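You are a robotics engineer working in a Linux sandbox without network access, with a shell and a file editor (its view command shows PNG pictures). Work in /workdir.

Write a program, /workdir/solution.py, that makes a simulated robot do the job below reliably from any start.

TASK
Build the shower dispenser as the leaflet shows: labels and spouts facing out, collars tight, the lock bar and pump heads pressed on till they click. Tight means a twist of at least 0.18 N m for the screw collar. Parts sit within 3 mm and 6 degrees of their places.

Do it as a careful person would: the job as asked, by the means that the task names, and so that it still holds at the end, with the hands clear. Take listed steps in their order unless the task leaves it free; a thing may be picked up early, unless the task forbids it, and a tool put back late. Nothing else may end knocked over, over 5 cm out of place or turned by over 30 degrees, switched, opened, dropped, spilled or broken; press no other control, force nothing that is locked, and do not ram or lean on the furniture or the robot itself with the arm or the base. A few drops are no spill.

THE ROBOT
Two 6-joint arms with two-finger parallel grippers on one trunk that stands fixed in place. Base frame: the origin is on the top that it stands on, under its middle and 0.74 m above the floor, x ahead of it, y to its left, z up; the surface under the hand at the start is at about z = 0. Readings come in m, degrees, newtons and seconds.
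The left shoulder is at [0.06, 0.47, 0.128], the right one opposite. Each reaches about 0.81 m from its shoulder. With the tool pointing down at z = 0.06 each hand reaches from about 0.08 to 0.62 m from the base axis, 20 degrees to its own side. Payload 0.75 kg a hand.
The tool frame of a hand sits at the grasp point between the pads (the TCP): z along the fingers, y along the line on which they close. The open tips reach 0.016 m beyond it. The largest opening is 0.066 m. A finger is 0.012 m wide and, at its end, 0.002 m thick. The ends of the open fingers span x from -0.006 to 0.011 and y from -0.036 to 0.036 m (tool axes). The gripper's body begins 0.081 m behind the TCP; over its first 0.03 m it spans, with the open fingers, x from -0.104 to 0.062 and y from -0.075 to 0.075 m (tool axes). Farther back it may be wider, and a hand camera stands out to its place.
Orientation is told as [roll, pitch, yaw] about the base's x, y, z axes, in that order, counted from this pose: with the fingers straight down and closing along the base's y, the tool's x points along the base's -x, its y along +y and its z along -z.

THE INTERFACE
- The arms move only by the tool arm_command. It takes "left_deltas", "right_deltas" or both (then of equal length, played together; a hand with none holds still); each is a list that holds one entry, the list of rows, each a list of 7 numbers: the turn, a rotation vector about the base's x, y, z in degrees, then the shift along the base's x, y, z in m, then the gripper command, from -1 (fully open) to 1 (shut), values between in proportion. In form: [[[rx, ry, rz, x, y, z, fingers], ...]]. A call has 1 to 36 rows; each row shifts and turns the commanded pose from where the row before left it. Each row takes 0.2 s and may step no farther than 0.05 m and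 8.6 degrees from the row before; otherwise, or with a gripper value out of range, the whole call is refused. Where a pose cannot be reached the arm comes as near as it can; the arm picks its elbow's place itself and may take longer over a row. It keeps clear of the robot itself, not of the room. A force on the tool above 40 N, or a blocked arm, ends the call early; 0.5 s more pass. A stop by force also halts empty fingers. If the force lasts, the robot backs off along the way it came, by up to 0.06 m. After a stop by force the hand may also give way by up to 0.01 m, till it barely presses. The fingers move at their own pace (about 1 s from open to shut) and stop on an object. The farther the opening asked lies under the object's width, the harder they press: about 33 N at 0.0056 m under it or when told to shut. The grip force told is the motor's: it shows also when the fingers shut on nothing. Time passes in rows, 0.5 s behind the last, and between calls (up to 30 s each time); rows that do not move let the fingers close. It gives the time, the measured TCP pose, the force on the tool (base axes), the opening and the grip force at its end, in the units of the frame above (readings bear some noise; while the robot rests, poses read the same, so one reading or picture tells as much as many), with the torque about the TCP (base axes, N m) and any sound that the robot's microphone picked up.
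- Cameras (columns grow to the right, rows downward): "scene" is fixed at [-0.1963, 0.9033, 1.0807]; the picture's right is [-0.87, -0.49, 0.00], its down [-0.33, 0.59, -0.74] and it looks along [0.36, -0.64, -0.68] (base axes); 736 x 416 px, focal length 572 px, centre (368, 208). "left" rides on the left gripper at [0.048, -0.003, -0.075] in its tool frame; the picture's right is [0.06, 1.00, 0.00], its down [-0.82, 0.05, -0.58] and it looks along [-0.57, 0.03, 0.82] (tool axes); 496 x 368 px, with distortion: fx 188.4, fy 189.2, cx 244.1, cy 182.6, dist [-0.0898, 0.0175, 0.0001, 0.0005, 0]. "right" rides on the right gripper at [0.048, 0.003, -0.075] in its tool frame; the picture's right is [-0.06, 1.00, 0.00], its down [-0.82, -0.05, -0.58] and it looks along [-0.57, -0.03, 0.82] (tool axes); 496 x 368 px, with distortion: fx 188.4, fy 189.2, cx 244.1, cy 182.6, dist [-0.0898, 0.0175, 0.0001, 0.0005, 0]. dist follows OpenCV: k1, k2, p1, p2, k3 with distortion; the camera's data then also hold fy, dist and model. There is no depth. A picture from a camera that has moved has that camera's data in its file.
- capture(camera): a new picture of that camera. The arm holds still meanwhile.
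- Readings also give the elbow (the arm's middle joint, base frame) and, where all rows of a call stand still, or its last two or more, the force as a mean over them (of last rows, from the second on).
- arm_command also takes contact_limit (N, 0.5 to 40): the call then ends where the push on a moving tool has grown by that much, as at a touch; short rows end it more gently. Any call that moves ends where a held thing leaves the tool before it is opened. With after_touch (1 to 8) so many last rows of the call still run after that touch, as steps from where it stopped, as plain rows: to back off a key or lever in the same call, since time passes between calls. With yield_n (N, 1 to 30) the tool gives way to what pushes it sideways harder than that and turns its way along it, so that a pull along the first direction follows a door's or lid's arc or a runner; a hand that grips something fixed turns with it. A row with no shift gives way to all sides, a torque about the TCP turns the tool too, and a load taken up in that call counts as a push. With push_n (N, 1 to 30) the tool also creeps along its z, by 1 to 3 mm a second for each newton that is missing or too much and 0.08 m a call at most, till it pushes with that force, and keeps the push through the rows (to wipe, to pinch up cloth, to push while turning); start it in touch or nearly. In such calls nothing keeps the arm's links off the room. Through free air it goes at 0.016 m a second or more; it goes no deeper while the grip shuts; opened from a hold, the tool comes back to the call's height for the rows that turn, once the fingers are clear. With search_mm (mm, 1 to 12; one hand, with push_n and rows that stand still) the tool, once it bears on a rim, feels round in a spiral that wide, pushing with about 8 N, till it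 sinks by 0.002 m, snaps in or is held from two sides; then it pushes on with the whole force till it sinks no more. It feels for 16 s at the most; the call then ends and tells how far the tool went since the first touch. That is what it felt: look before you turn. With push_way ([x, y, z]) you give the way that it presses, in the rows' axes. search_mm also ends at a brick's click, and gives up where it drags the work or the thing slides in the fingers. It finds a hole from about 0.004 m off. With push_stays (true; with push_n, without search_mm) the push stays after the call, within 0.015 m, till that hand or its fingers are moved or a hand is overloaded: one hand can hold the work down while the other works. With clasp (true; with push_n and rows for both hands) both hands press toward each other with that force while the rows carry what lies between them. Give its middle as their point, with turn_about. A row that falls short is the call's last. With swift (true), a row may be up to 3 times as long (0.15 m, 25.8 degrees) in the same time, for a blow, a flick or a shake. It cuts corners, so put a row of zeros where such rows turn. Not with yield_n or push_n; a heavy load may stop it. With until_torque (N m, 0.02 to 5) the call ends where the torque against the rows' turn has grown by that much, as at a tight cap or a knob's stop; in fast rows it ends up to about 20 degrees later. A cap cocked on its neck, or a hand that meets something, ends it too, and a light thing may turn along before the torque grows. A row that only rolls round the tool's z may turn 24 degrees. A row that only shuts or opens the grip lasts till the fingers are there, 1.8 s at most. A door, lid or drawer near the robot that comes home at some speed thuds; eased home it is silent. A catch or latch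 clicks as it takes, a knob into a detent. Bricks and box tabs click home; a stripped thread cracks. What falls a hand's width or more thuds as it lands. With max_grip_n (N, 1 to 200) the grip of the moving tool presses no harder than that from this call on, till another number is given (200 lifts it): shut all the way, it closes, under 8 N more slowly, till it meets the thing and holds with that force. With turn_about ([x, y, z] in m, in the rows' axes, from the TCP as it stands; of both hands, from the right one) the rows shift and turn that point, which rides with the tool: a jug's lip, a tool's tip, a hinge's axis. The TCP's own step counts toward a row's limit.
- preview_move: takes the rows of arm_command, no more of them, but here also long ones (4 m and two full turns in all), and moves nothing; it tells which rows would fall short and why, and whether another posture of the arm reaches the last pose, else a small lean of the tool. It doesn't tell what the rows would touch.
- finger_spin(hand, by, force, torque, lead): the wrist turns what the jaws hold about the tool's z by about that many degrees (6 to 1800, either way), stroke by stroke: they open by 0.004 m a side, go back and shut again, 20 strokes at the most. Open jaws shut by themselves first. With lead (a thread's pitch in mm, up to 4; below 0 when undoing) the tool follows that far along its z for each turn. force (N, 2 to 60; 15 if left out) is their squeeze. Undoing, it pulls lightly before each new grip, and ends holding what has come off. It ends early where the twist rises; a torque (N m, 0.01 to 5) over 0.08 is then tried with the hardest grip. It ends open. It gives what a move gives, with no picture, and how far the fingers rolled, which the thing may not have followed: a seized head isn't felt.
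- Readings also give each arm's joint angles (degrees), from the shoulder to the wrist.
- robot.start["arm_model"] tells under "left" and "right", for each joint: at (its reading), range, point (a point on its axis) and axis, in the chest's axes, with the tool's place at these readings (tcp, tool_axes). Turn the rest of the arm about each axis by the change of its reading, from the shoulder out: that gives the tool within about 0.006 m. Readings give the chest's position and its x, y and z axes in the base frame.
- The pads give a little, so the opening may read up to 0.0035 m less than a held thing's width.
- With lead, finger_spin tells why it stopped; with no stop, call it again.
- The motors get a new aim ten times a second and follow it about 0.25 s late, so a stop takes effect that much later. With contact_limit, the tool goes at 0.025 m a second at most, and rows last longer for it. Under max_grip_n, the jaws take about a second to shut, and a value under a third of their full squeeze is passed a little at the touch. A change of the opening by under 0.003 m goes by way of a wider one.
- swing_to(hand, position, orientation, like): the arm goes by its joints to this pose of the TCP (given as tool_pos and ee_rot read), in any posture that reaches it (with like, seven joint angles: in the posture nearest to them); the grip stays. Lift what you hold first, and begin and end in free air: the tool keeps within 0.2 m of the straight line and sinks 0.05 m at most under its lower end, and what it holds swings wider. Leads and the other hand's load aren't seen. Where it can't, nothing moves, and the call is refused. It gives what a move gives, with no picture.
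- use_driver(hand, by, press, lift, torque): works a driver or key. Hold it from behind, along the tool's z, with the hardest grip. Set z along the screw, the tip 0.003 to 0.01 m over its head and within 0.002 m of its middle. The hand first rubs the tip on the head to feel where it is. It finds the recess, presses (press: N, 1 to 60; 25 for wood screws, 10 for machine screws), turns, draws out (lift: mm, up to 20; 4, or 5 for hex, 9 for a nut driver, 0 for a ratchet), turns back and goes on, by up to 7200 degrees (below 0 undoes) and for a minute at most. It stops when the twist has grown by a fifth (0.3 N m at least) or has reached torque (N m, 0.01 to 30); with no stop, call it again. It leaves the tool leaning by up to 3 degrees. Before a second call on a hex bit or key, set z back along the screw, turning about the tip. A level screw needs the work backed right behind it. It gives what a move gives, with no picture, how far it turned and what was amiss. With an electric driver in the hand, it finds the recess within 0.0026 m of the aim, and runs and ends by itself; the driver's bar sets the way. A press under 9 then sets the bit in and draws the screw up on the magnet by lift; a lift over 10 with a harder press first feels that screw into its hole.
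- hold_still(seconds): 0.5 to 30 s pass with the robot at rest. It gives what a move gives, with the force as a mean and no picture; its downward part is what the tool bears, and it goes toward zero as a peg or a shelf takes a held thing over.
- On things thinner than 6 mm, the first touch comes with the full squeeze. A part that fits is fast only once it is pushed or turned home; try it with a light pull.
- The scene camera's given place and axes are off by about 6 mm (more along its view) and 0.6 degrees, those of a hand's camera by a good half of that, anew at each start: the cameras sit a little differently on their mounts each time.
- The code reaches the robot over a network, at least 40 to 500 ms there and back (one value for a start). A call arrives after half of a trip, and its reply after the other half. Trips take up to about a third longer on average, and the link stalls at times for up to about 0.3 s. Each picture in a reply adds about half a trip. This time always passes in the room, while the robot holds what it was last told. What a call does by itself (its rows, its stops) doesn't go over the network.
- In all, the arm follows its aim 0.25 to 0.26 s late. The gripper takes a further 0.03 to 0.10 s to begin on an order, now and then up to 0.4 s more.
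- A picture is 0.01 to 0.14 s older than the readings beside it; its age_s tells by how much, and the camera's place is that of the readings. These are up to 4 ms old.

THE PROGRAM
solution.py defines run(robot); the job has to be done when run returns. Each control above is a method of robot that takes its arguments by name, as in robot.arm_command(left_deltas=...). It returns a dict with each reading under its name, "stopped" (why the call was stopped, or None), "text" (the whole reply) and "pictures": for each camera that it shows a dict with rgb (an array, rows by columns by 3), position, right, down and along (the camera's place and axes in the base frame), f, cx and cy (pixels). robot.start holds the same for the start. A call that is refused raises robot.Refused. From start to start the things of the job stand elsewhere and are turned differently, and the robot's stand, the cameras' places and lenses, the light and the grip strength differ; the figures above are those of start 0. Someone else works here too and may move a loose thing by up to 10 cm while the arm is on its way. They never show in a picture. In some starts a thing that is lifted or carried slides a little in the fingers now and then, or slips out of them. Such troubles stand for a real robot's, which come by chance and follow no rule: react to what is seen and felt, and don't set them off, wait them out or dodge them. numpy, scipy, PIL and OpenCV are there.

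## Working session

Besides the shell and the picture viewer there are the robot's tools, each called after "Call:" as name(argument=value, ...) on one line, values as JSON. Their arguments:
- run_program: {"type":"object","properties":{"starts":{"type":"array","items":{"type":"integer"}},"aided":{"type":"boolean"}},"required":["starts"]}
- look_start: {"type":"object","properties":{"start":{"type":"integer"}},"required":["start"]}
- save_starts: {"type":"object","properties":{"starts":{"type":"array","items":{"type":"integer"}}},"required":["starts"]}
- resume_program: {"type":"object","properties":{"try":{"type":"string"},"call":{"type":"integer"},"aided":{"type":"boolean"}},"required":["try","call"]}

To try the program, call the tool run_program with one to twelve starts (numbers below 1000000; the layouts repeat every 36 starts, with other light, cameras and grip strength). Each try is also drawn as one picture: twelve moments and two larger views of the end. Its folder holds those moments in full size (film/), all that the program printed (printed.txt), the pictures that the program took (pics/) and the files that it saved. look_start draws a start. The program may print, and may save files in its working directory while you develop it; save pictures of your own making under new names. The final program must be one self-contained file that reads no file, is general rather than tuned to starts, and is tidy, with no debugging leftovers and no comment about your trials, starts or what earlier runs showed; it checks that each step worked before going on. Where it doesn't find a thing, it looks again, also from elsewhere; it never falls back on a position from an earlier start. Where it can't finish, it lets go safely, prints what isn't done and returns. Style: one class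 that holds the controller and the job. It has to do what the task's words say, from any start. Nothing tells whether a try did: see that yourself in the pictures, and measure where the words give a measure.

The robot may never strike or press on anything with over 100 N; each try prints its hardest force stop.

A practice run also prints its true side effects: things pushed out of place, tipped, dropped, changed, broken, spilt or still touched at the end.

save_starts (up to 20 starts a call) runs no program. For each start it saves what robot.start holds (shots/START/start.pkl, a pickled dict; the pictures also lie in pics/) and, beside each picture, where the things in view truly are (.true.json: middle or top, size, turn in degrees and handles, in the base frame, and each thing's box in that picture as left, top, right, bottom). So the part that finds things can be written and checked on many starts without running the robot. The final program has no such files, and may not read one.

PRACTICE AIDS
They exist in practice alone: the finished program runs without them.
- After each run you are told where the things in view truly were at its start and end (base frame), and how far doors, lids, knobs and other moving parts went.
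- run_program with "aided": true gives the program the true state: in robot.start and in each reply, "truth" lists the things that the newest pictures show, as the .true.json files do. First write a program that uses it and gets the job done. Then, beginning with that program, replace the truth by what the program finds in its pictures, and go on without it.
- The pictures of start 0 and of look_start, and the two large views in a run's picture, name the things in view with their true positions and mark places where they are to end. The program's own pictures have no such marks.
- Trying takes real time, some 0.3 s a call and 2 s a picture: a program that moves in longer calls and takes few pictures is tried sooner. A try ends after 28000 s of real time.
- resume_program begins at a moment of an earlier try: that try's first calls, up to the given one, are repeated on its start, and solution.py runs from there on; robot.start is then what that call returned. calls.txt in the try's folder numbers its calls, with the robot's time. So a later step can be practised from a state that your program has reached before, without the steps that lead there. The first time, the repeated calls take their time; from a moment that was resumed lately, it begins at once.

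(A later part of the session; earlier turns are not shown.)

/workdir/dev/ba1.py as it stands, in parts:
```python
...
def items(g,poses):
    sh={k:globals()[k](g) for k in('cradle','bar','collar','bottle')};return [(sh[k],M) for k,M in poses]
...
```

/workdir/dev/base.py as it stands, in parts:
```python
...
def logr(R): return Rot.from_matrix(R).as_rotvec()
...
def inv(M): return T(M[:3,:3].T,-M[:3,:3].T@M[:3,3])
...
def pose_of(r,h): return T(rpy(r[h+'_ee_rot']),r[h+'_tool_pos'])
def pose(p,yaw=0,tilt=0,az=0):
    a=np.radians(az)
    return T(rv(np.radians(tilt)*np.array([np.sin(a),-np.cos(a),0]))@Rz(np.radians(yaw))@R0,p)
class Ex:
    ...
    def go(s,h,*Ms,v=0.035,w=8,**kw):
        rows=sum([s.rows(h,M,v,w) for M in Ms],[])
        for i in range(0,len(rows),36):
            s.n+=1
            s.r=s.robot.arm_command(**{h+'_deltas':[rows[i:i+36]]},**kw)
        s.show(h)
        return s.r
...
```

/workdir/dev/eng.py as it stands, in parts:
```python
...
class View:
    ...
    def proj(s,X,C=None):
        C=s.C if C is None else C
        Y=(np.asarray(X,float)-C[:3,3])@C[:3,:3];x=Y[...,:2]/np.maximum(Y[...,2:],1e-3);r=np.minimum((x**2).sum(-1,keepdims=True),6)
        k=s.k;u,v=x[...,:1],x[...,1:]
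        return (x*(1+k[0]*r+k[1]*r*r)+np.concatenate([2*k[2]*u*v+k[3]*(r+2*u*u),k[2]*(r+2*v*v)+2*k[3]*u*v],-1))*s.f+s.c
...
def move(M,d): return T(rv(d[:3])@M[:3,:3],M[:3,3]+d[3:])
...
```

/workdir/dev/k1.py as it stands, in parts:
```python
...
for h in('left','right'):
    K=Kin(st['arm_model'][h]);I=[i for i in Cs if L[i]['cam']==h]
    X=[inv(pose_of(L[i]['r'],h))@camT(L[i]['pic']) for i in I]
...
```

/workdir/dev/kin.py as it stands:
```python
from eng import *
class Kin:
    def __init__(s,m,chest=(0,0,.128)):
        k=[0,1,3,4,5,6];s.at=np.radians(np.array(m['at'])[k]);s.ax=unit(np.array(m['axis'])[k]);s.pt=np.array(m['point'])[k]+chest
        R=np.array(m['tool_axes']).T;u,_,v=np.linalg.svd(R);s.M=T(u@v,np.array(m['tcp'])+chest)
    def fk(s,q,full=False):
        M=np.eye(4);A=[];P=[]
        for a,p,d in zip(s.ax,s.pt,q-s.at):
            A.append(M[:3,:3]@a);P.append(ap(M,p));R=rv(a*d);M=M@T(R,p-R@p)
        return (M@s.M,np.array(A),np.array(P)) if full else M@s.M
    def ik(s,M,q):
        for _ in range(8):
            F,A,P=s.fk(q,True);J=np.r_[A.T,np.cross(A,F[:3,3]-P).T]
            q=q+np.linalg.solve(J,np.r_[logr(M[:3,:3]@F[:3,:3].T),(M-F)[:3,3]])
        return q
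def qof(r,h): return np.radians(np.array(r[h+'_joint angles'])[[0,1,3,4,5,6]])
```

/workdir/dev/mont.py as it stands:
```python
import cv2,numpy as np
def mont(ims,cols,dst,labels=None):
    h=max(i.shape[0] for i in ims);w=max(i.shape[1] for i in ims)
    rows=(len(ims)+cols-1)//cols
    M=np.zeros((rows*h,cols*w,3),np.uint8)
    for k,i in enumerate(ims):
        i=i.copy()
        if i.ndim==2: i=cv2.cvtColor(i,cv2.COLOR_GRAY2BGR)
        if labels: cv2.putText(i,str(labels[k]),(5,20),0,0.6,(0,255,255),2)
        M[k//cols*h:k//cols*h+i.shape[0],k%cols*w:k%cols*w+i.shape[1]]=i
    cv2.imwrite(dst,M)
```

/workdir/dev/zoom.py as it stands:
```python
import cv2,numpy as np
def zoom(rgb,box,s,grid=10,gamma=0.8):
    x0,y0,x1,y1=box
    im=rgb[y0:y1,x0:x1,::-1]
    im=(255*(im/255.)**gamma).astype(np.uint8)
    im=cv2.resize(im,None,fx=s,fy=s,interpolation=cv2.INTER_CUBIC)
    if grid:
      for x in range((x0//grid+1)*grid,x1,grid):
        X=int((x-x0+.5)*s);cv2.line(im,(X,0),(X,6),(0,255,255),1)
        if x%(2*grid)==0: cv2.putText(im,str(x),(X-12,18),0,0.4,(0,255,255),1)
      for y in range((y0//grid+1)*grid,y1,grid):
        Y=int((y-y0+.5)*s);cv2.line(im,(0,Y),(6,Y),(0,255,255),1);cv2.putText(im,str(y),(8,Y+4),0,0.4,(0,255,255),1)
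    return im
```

```bash
cd /workdir; awk '{print substr($0,1,260)}' runs/006*/printed.txt | sed -n '10,47p' | sed 's/ op .* None//' 
```

```text
18 right cmd [ 0.395 -0.29   0.21 ] err mm [-11.    9.9 -30.6] deg [-19.1 -42.8 103.6] F [3.2, 7.7, 1.4] q [27.4, -6.0, 0.0, 107.8, 6.4, 62.7, -175.3]
20 right cmd [ 0.37 -0.29  0.21] err mm [ -8.4  -3.7 -28.3] deg [-34.5  21.4 105.6] F [-5.0, -3.8, -1.7] q [38.6, 0.2, 0.0, 100.1, -14.8, 83.0, -69.1]
22 right cmd [ 0.33 -0.29  0.17] err mm [ -5.   -1.1 -28.4] deg [-51.5  22.4  98.2] F [4.1, 4.8, -0.3] q [46.9, -6.0, 0.0, 116.4, -22.2, 70.3, -53.9]
24 right cmd [ 0.3  -0.29  0.12] err mm [ -5.   -2.6 -22.1] deg [-43.8  20.9 101.4] F [1.0, 0.4, 2.8] q [49.1, -5.4, 0.0, 124.2, -20.0, 64.6, -50.3]
26 right cmd [ 0.27 -0.23  0.1 ] err mm [ -7.5  -6.9 -27.8] deg [-16.1  21.2 109.3] F [-2.5, -5.0, 0.0] q [52.9, 6.3, 0.0, 114.4, -6.4, 71.6, -54.8]
28 right cmd [ 0.27 -0.29  0.23] err mm [ -6.5  -2.5 -33. ] deg [  3.5  22.8 110.5] F [-0.2, -0.4, -2.5] q [42.3, -3.6, 0.0, 102.5, -1.7, 100.7, -69.5]
30 right cmd [ 0.47 -0.29  0.23] err mm [ -7.7  -3.7 -30.3] deg [-20.2   5.1 110.6] F [-4.7, -4.4, -2.0] q [31.5, 12.8, 0.0, 80.5, -17.6, 83.7, -168.6]
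32 right cmd [ 0.46 -0.29  0.23] err mm [  4.9   0.7 -36.8] deg [-15.   -9.5  33.6] F [6.7, 3.8, 1.5] q [31.5, 12.4, 0.0, 82.4, -17.0, 80.2, -175.3]
34 right cmd [ 0.4  -0.1   0.23] err mm [ 14.  -35.1 -28.7] deg [-14.6  12.2  48.9] F [1.2, 1.4, 2.3] q [46.9, 47.1, 0.0, 23.0, -10.5, 125.9, -97.5]
36 right cmd [ 0.46 -0.07  0.08] err mm [ 11.3 -37.3 -32.1] deg [-14.4   4.2  50.2] F [2.4, 1.1, 2.4] q [42.2, 55.4, 0.0, 35.4, -2.3, 98.5, -97.6]
38 right cmd [ 0.46 -0.07  0.04] err mm [ 12.5 -36.3 -20.2] deg [-14.2   3.4  50. ] F [1.5, 2.1, 15.5] q [42.2, 55.6, 0.0, 40.3, -2.3, 92.6, -97.2]
40 right cmd [ 0.45 -0.09  0.04] err mm [ 19.  -32.  -19.9] deg [-21.1  -9.8  46.2] F [9.1, 6.8, 9.6] q [36.2, 33.6, 0.0, 83.3, 15.2, 48.4, -82.8]
42 right cmd [ 0.45 -0.07  0.05] err mm [ 15.  -43.5 -31.6] deg [-8.4 12.4 49.8] F [-6.4, -6.4, 1.3] q [39.6, 45.9, 0.0, 58.9, 4.9, 77.5, -40.9]
44 right cmd [ 0.45 -0.07  0.05] err mm [  2.5 -26.5 -32.9] deg [-22.5 -10.5  45.6] F [2.6, 7.4, 5.3] q [47.3, 40.5, 0.0, 70.0, -11.3, 64.2, -125.8]
46 right cmd [ 0.44 -0.09  0.23] err mm [ 13.4 -29.7 -98.6] deg [-9.4 13.2 71.3] F [0.1, 0.0, -0.3] q [44.3, 58.5, 0.0, 14.1, -8.0, 120.8, -90.8]
48 right cmd [ 0.2  -0.28  0.23] err mm [162.5  94.1 -94.9] deg [  0.9  13.9 111.1] F [-3.9, -4.4, -1.3] q [44.0, 20.6, 0.0, 80.5, -1.7, 90.7, -67.4] op 0.0658 stopped in row 6 (right hand): the force on the tool passed its limit at 40 N (the readings are from
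50 right cmd [ 0.16 -0.31  0.05] err mm [195.6 108.2   9.5] deg [-10.7   0.3  67.1] F [-3.8, -3.1, -1.0] q [47.1, 16.6, 0.0, 101.7, -10.9, 64.7, -105.3] op 0.0658 stopped in row 9 (right hand): the force on the tool passed its limit at 47 N (the readings are f
52 right cmd [ 0.16 -0.28  0.12] err mm [196.2 109.5   9.5] deg [-10.2  17.5  64.5] F [-3.4, -6.1, -1.2] q [53.7, 24.0, 0.0, 78.7, -17.8, 93.2, -102.6]
54 right cmd [ 0.16 -0.28  0.12] err mm [197.1 109.4  10. ] deg [-10.5  17.5  64.4] F [-3.7, -4.5, -0.9] q [53.7, 24.1, 0.0, 78.4, -18.0, 93.4, -102.6]
56 right cmd [ 0.16 -0.28  0.12] err mm [197.4 109.6  10.2] deg [-10.6  17.3  64.4] F [-3.6, -4.9, -1.7] q [53.7, 24.1, 0.0, 78.4, -18.2, 93.4, -102.4]
58 right cmd [ 0.16 -0.28  0.12] err mm [197.5 109.8  10.3] deg [-10.6  17.4  64.7] F [-3.5, -4.8, -1.3] q [53.7, 24.2, 0.0, 78.3, -18.2, 93.4, -102.8]
60 right cmd [ 0.16 -0.28  0.12] err mm [197.3 109.5  10.5] deg [-10.7  17.6  64.5] F [-4.4, -6.7, 0.1] q [53.7, 24.2, 0.0, 78.1, -18.2, 93.7, -102.8]
62 right cmd [ 0.16 -0.28  0.12] err mm [197.6 109.5  10.5] deg [-10.8  17.5  64.4] F [-1.5, -2.9, 0.4] q [53.7, 24.3, 0.0, 78.1, -18.3, 93.7, -102.6]
64 right cmd [ 0.16 -0.28  0.12] err mm [198.2 110.3   9.1] deg [-10.7  17.5  64.4] F [0.2, 0.9, 0.4] q [53.7, 24.5, 0.0, 78.0, -18.3, 93.5, -102.6]
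66 right cmd [ 0.18 -0.2   0.25] err mm [198.  111.8   7.5] deg [  6.5 -18.4  64.1] F [-6.8, -8.0, -5.2] q [47.4, 28.3, 0.0, 44.0, 7.2, 103.0, -156.6]
68 right cmd [ 0.3  -0.42  0.3 ] err mm [165.4 176.8  -6.7] deg [ -0.9   5.9 107.8] F [3.6, 3.4, 3.6] q [30.4, 35.5, 0.0, 23.5, -3.4, 125.4, -79.4]
70 left cmd [0.27 0.   0.22] err mm [-1.2  2.2 -2.4] deg [-0.1  0.2 -0.3] F [-3.8, 8.9, -4.4] q [65.9, 35.6, 0.0, 38.9, 0.2, 105.5, 65.6]
72 left cmd [0.27 0.06 0.22] err mm [ 0.  -1.9 -8.6] deg [1.7 1.9 0.2] F [4.3, -10.6, 3.3] q [62.6, 23.1, 0.0, 61.1, 0.9, 98.2, -27.1]
74 left cmd [0.27 0.   0.22] err mm [ 1.   1.8 -1.1] deg [1.7 1.2 0.6] F [-3.8, 9.9, -4.3] q [65.6, 39.5, 0.0, 31.6, 0.3, 111.0, -98.8]
76 left cmd [0.27 0.   0.25] err mm [  0.6   1.  -29.4] deg [ -27.2   -0.9 -146.8] F [0.7, -2.1, 1.1] q [65.8, 47.5, 0.0, 16.2, 0.2, 121.0, -83.8]
78 left cmd [0.27 0.1  0.3 ] err mm [  0.  -11.5 -36.6] deg [   0.3  -53.9 -129.1] F [3.5, -5.0, 2.5] q [56.2, -2.8, 0.0, 91.3, 12.1, 65.0, -175.2]
80 left cmd [0.42 0.11 0.18] err mm [ -5.1  -8.8 -33.6] deg [  19.9    2.  -139.4] F [-5.0, 5.9, -2.7] q [51.9, 29.2, 0.0, 65.0, -15.2, 82.6, -87.2]
82 left cmd [0.42 0.13 0.18] err mm [ -4.2 -13.5 -42.1] deg [   2.3  -16.9 -127. ] F [2.8, -3.3, -1.5] q [43.7, 20.5, 0.0, 80.4, 3.2, 65.8, -175.0]
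84 left cmd [0.42 0.22 0.18] err mm [  -5.9 -101.4  -41.6] deg [  10.4  -33.8 -123.8] F [5.6, -6.5, 0.1] q [43.6, 19.7, 0.0, 81.6, 3.4, 65.0, -175.0]
86 left cmd [0.36 0.25 0.2 ] err mm [  54.5 -130.1  -61. ] deg [ -8.1 -12.1 -46.9] F [6.6, -5.5, 1.2] q [43.3, 19.5, 0.0, 81.7, 3.7, 65.0, -175.0]
88 left cmd [0.28 0.3  0.2 ] err mm [  53.8 -132.   -54.5] deg [ -7.8 -13.  -47.7] F [3.9, -4.9, 0.3] q [46.8, 2.0, 0.0, 104.9, 2.4, 58.5, -172.1]
90 left cmd [0.17 0.3  0.18] err mm [  53.7 -127.8  -49.1] deg [ 13.4 -10.3 -48. ] F [-0.9, 4.2, -1.3] q [70.7, 0.7, 0.0, 109.8, -17.0, 72.9, -62.2]
92 left cmd [0.14 0.16 0.18] err mm [  53.4 -128.1  -51.2] deg [ 13.7 -10.3 -48.1] F [-1.2, 6.5, -1.1] q [79.9, 24.4, 0.0, 76.4, -15.8, 84.9, -56.4]
```

```bash
cd /workdir; python3 - <<'E'
import sys;sys.path.insert(0,'dev')
from mont import *
import pickle
L=pickle.load(open('runs/006_start35/log.pkl','rb'))
ims=[l['pic']['rgb'][:,:,::-1] for l in L]
I=[5,6,7,8,10,11,12,18,19,20,21,24,25,27,29,30]
mont([ims[i] for i in I],4,'v/a.png',I)
E
```

```text
(no output)
```

View /workdir/v/a.png

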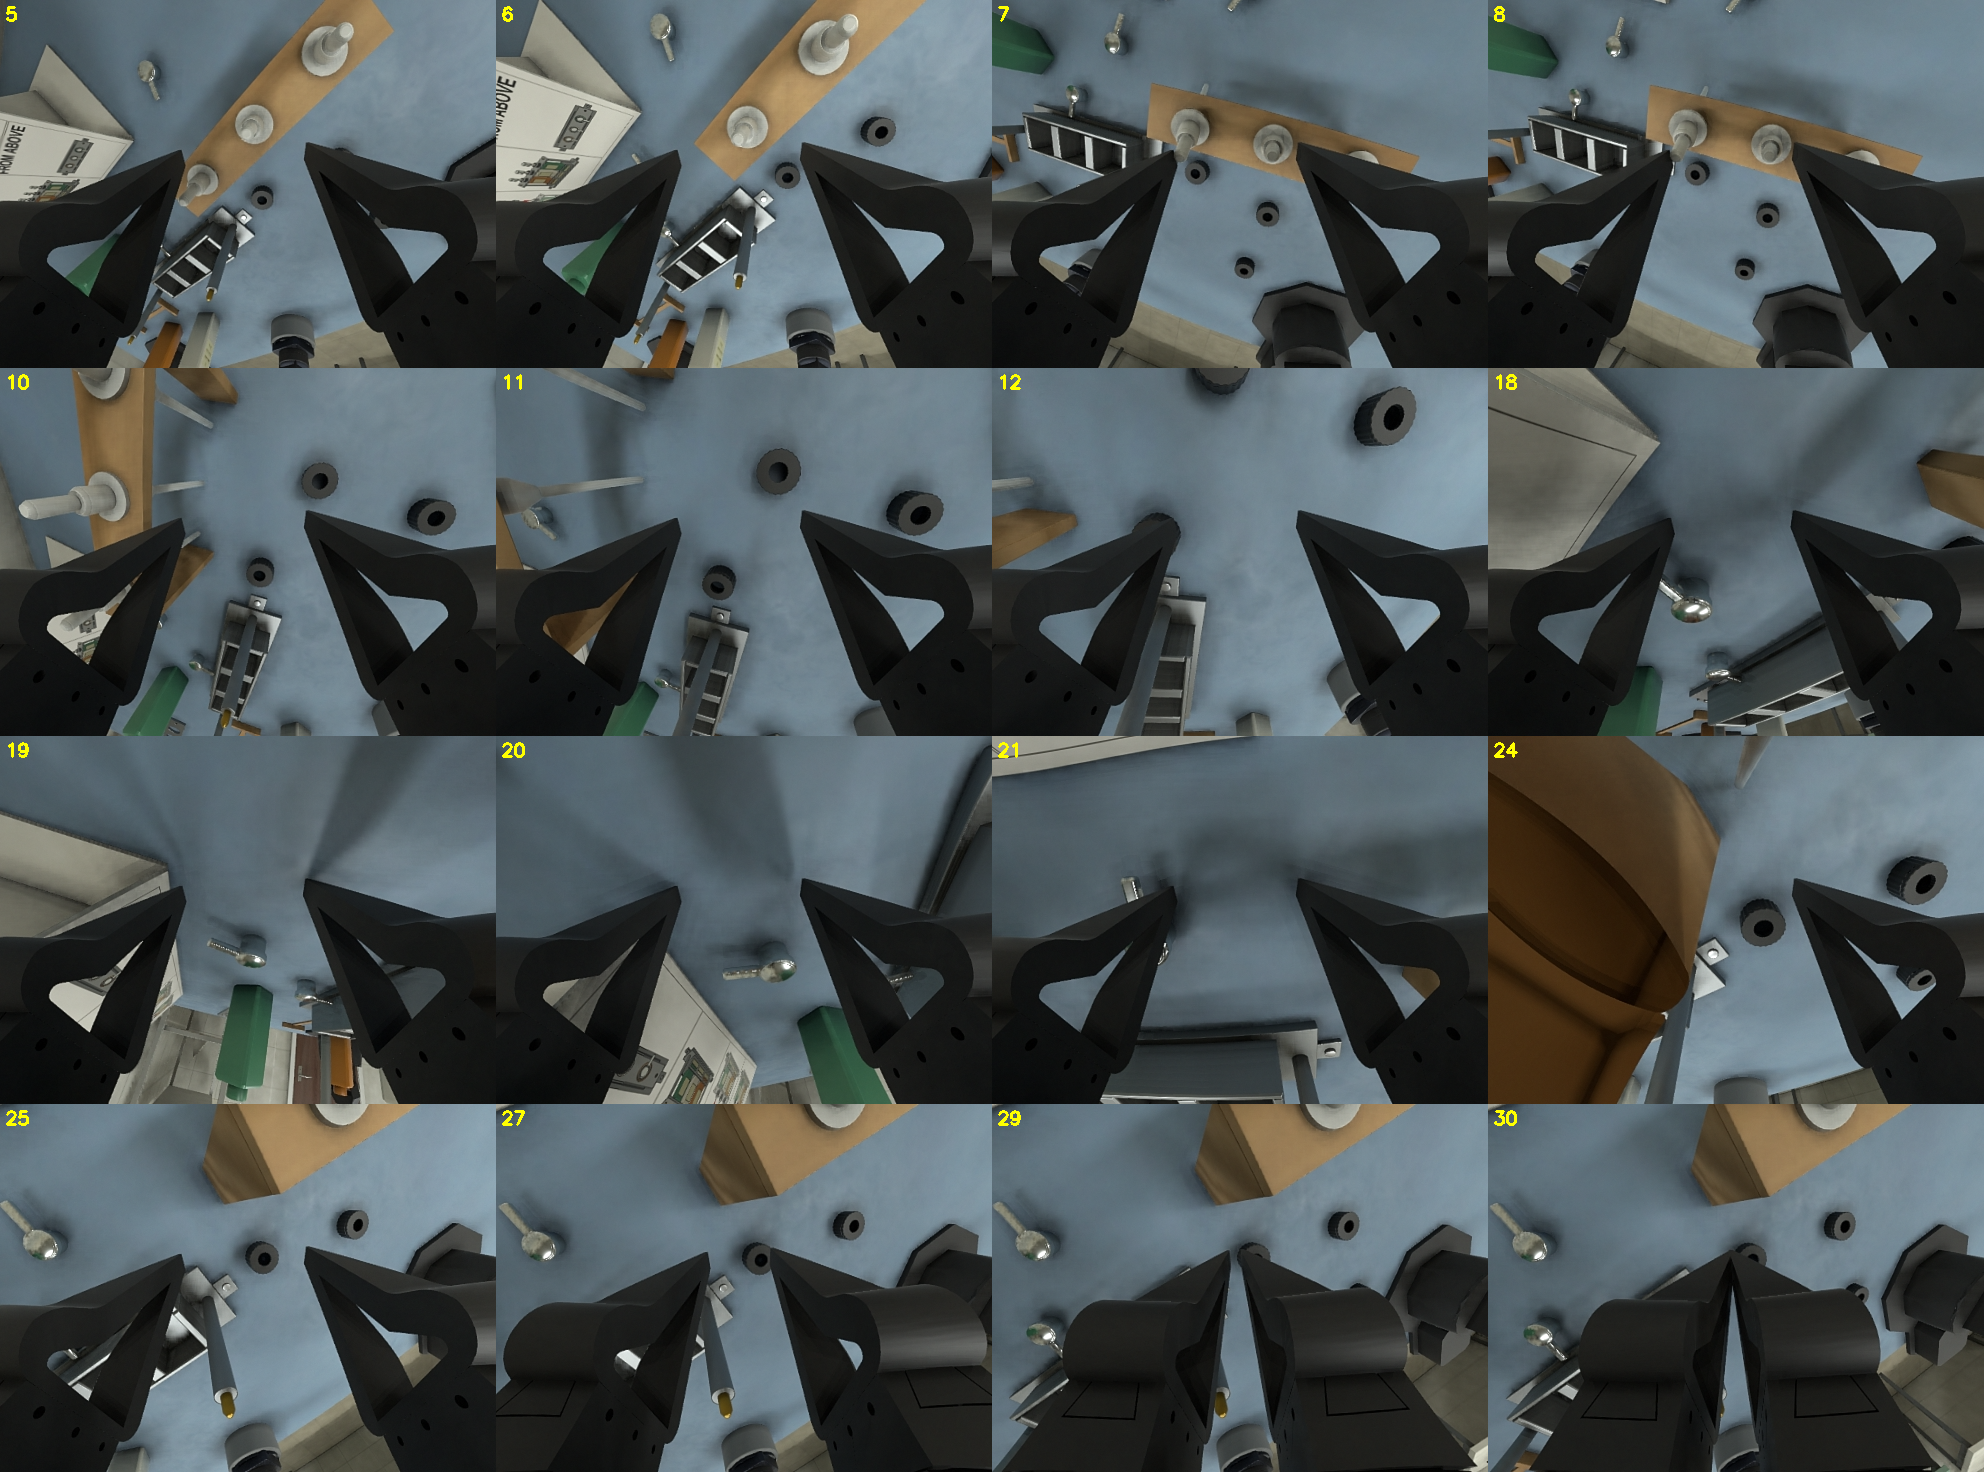

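```bash
cd /workdir; python3 - <<'E'
import sys;sys.path.insert(0,'dev')
from mont import *
from zoom import zoom
import pickle
L=pickle.load(open('runs/006_start35/log.pkl','rb'))
g=lambda i:L[i]['pic']['rgb']
print([(i,L[i]['r']['right_opening']) for i in range(25,32)])
mont([zoom(g(i),(0,130,496,368),3.6,gamma=.45) for i in (13,27,30)],1,'v/a.png')
mont([zoom(g(10),(10,70,220,170),6),zoom(g(11),(0,70,210,170),6),np.hstack([zoom(g(18),(160,190,230,270),8),zoom(g(19),(195,175,275,255),8)]),np.hstack([zoom(g(25),(0,90,70,170),8),zoom(g(20),(220,185,310,265),8)])],1,'v/b.png')
E
```

```text
[(25, 0.0658), (26, 0.05), (27, 0.0331), (28, 0.0169), (29, 0.0061), (30, 0.0001), (31, 0.066)]
```

View /workdir/v/a.png

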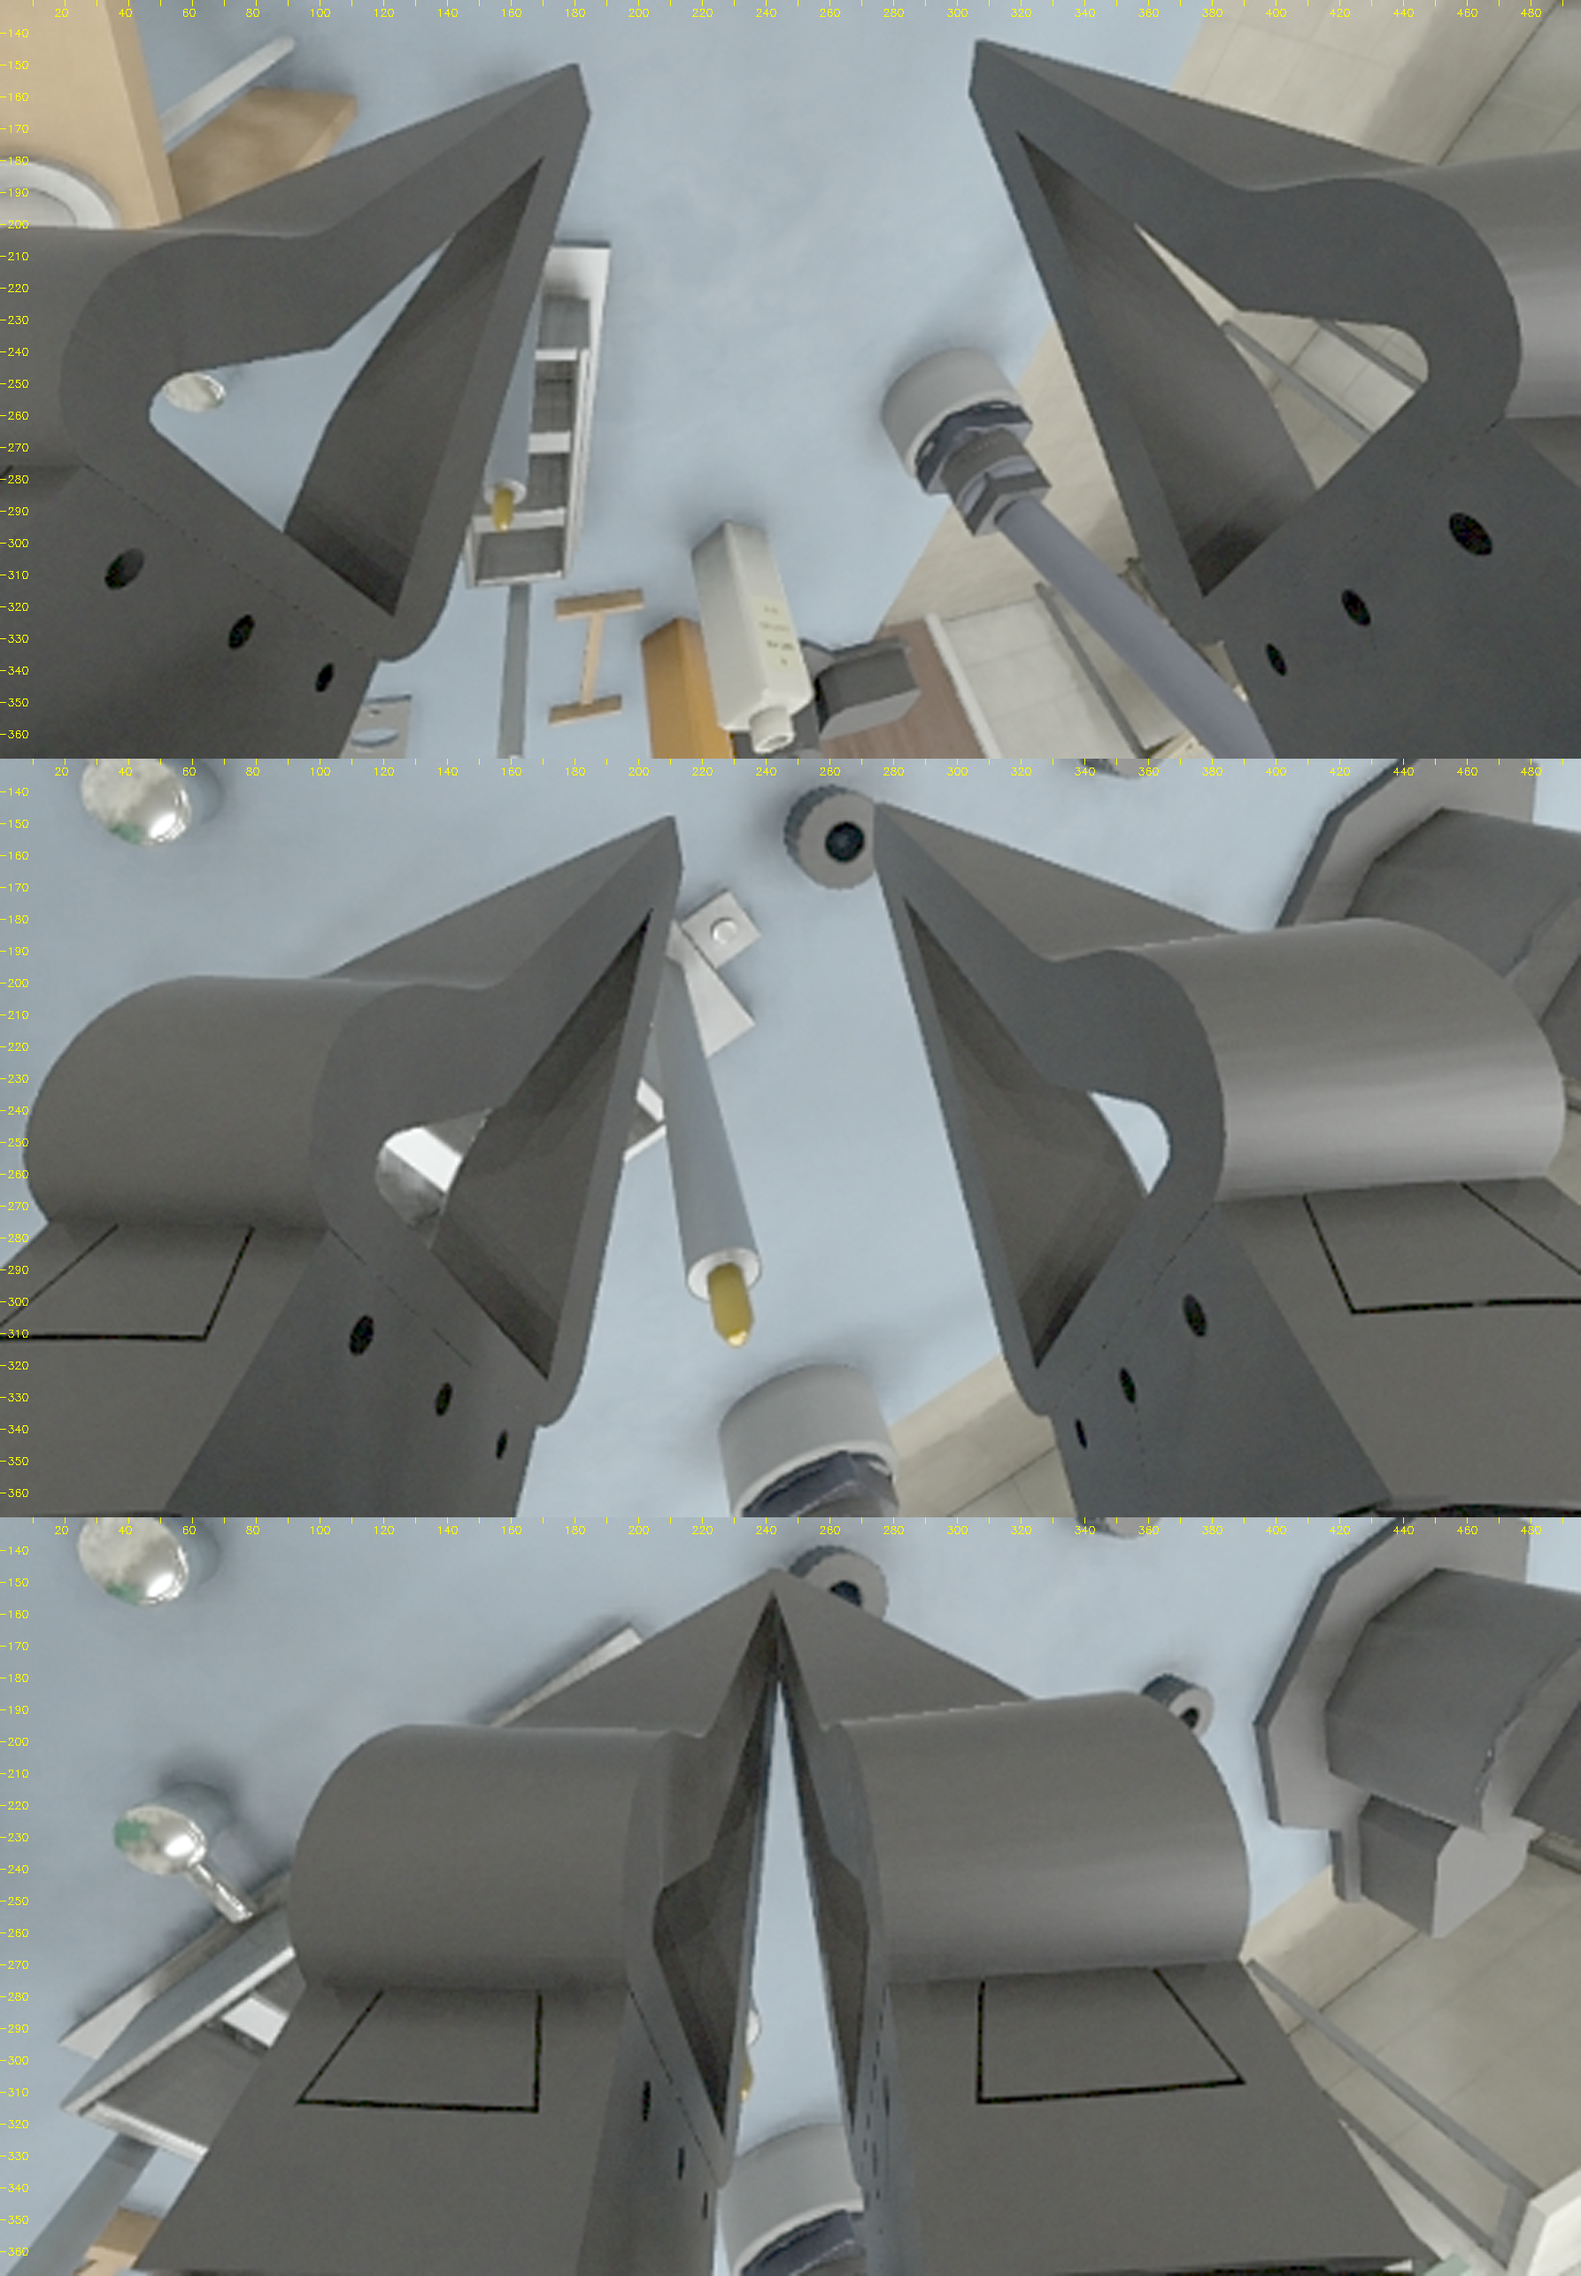

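View /workdir/v/b.png

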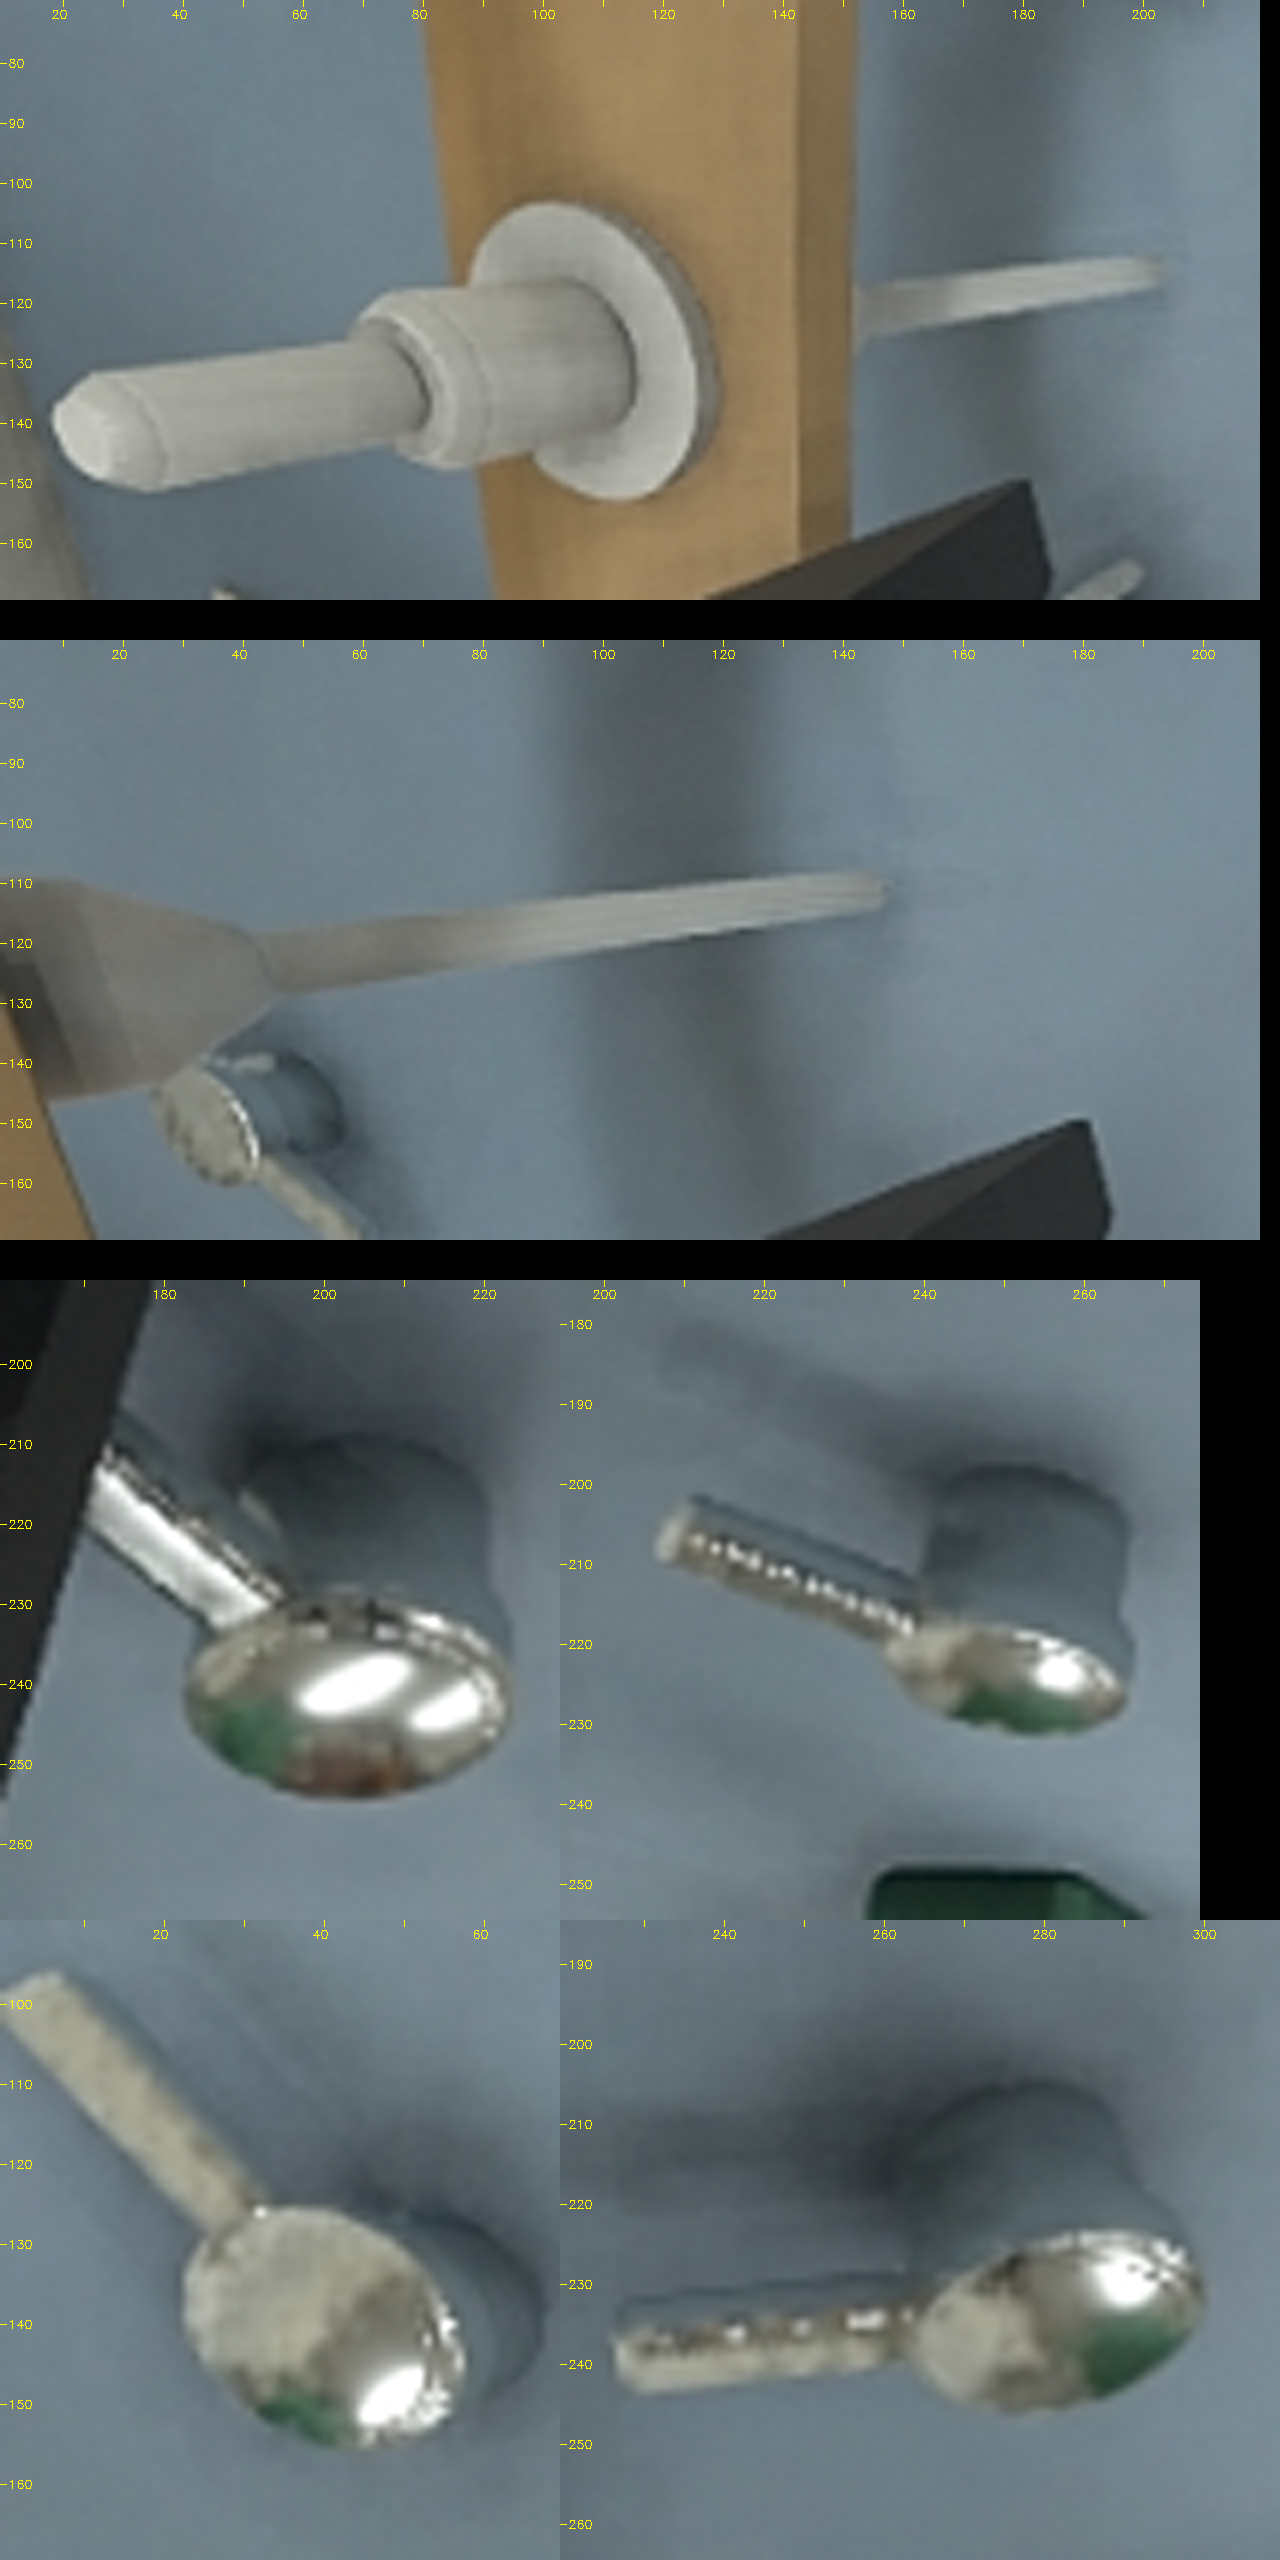

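```bash
cd /workdir; cat > dev/f1.py <<'E'
from kin import *
np.set_printoptions(suppress=True,linewidth=200)
L=pickle.load(open('runs/006_start35/log.pkl','rb'))
v=View(L[30]['pic']);X=inv(pose_of(L[30]['r'],'right'))@v.C;print(X[:3,3]);X[:3,3]=[.048,.0027,-.076]
op=[.0658,.0331,.0001]
D={'A':([(583,66),(680,824),(780,1584)],[(986,41),(884,812),None]),'B':([(597,115),(689,873),None],[(978,93),(881,862),None]),
'C':([(445,610),(585,1385),(742,2160)],[(1170,590),(1015,1375),(855,2150)]),
'H1':([(125,573),(365,1348),(652,2121)],[(1484,539),(1206,1328),(897,2116)]),'H3':([(327,684),(506,1458),(712,2226)],[(1288,666),(1091,1447),None]),
'E':([(398,620),(552,1392),(730,2165)],[(1216,601),(1046,1380),(862,2160)]),'F':([(85,470),(330,1240),(636,2010)],[(1520,420),(1226,1213),(897,2003)]),
'Fo':([None,(50,1232),(310,2005)],[None,(1560,1188),(1255,1978)]),'To':([None,(195,985),(410,1742)],[None,(1400,927),(1140,1708)]),
'Mo':([None,(25,1160),(293,1900)],[None,(1580,1110),(1260,1890)]),'N':([(380,665),(541,1440),(725,2210)],[(1235,650),(1060,1430),(872,2208)]),
'Lo':([None,(-60,1400),(135,2290)],[None,None,(1425,2262)]),'knee':([(320,238),(495,997),(712,1755)],[(1255,192),(1062,970),(835,1748)])}
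def f(x):
    C=move(X,np.r_[0,0,0,0,x[-1],0]);o=[]
    for j,(k,(a,b)) in enumerate(D.items()):
        p=x[3*j:3*j+3]
        for sg,lst in((-1,a),(1,b)):
            for n,u in enumerate(lst):
                if u is None or u[0]<0: continue
                U=np.array([u[0],u[1]-766*n])/3.218+[-.5,129.5];o.append(v.proj([p[0],sg*(p[1]+op[n]/2),p[2]],C)-U)
    return np.ravel(o)
r=least_squares(f,np.r_[np.tile([0,.005,-.02],len(D)),0],loss='soft_l1');print(np.abs(r.fun).mean(),r.x[-1])
for j,k in enumerate(D): print(k,(r.x[3*j:3*j+3]*1e3).round(1))
C=move(X,np.r_[0,0,0,0,r.x[-1],0])
# outer edge on the camera side: a second point on it, from three openings
obs=[(-1,0,(185,222)),(-1,1,(325,985)),(-1,2,(500,1738)),(1,0,(1440,165)),(1,1,(1260,940)),(1,2,(1040,1716))]
def g(p):
    o=[]
    for sg,n,u in obs:
        U=np.array([u[0],u[1]-766*n])/3.218+[-.5,129.5];a=r.x[:3]+[0,.002,0];t=np.linspace(0,1.6,3000)[:,None];P=a+t*(np.r_[p,-.04]-a);P[:,1]=sg*(P[:,1]+op[n]/2)
        o.append(np.linalg.norm(v.proj(P,C)-U,axis=1).min())
    return o
s=least_squares(g,[.012,.02],diff_step=1e-2);print(s.x*1e3,s.fun)
E
python3 dev/f1.py
```

```text
[ 0.04796587  0.00398308 -0.07602   ]
0.7460040319648528 0.0001733221635959648
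A [ 7.3  0.3 15.6]
B [-1.  -0.5 13.6]
C [-23.9   5.7 -53.6]
H1 [ 11.9   6.6 -63.3]
H3 [-11.4   6.7 -63. ]
E [-16.5   6.1 -56.7]
F [ 18.8   6.6 -60.5]
Fo [ 19.   24.7 -60.6]
To [ 25.3  23.6 -46. ]
Mo [ 23.7  24.  -58.9]
N [-17.5   6.5 -60.3]
Lo [ 20.7  22.8 -72.1]
knee [ 18.7   4.8 -40.4]
[19.1970564  22.85005761] [1.20555957 0.17747148 1.82712593 0.18256621 0.9355132  1.75277004]
```

```bash
cd /workdir; cat > dev/ex3.py <<'E'
def run(robot):
    t0=time.time();print('start',t0)
    e=Ex(robot);h='right';K=Kin(robot.start['arm_model'][h]);np.set_printoptions(suppress=True,linewidth=200)
    def rep(tag,tg):
        P=pose_of(e.r,h);q=K.ik(P,qof(e.r,h));qc=K.ik(e.cmd[h],q)
        print(tag,'err',((P-tg)[:3,3]*1e3).round(1),np.degrees(logr(P[:3,:3]@tg[:3,:3].T)).round(1),'cmd-q',np.degrees(qc-q).round(2),'q',np.degrees(q).round(2),e.r[h+'_force'],e.r['clock'])
    e.show=lambda h:None
    e.go('left',pose([0.32,0.42,0.30]))
    for p,yaw in(([0.27,-0.05,0.23],90),([0.25,-0.2,0.23],0)):
        tg=pose(p,yaw);e.go(h,tg);rep('arrive',tg)
        e.r=robot.hold_still(seconds=1);rep('hold',tg)
        for k in range(5):
            P=pose_of(e.r,h);e.go(h,move(e.cmd[h],np.r_[logr(tg[:3,:3]@P[:3,:3].T),(tg-P)[:3,3]]));rep('fix',tg)
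        for ax in(0,1,2):
            for d in(1,1,1,1,-1,-1,-1,-1,-1,-1,1,1):
                v=np.zeros(6);v[3+ax]=d*.0015;tg=move(tg,v);e.go(h,move(e.cmd[h],v));rep(f'step{ax}{d:+d}',tg)
        for d in(-.02,-.02,.04):
            v=np.r_[0,0,0,0,0,d];tg=move(tg,v);e.go(h,move(e.cmd[h],v),v=.005);rep(f'z{d}',tg)
    print('end',time.time(),time.time()-t0)
E
(cat dev/base.py; sed -n '/^def unit/,/^class Shape/p' dev/eng.py | head -n -1; grep '^def move' dev/eng.py; tail -n +2 dev/kin.py; cat dev/ex3.py) > solution.py
```

```text
(no output)
```

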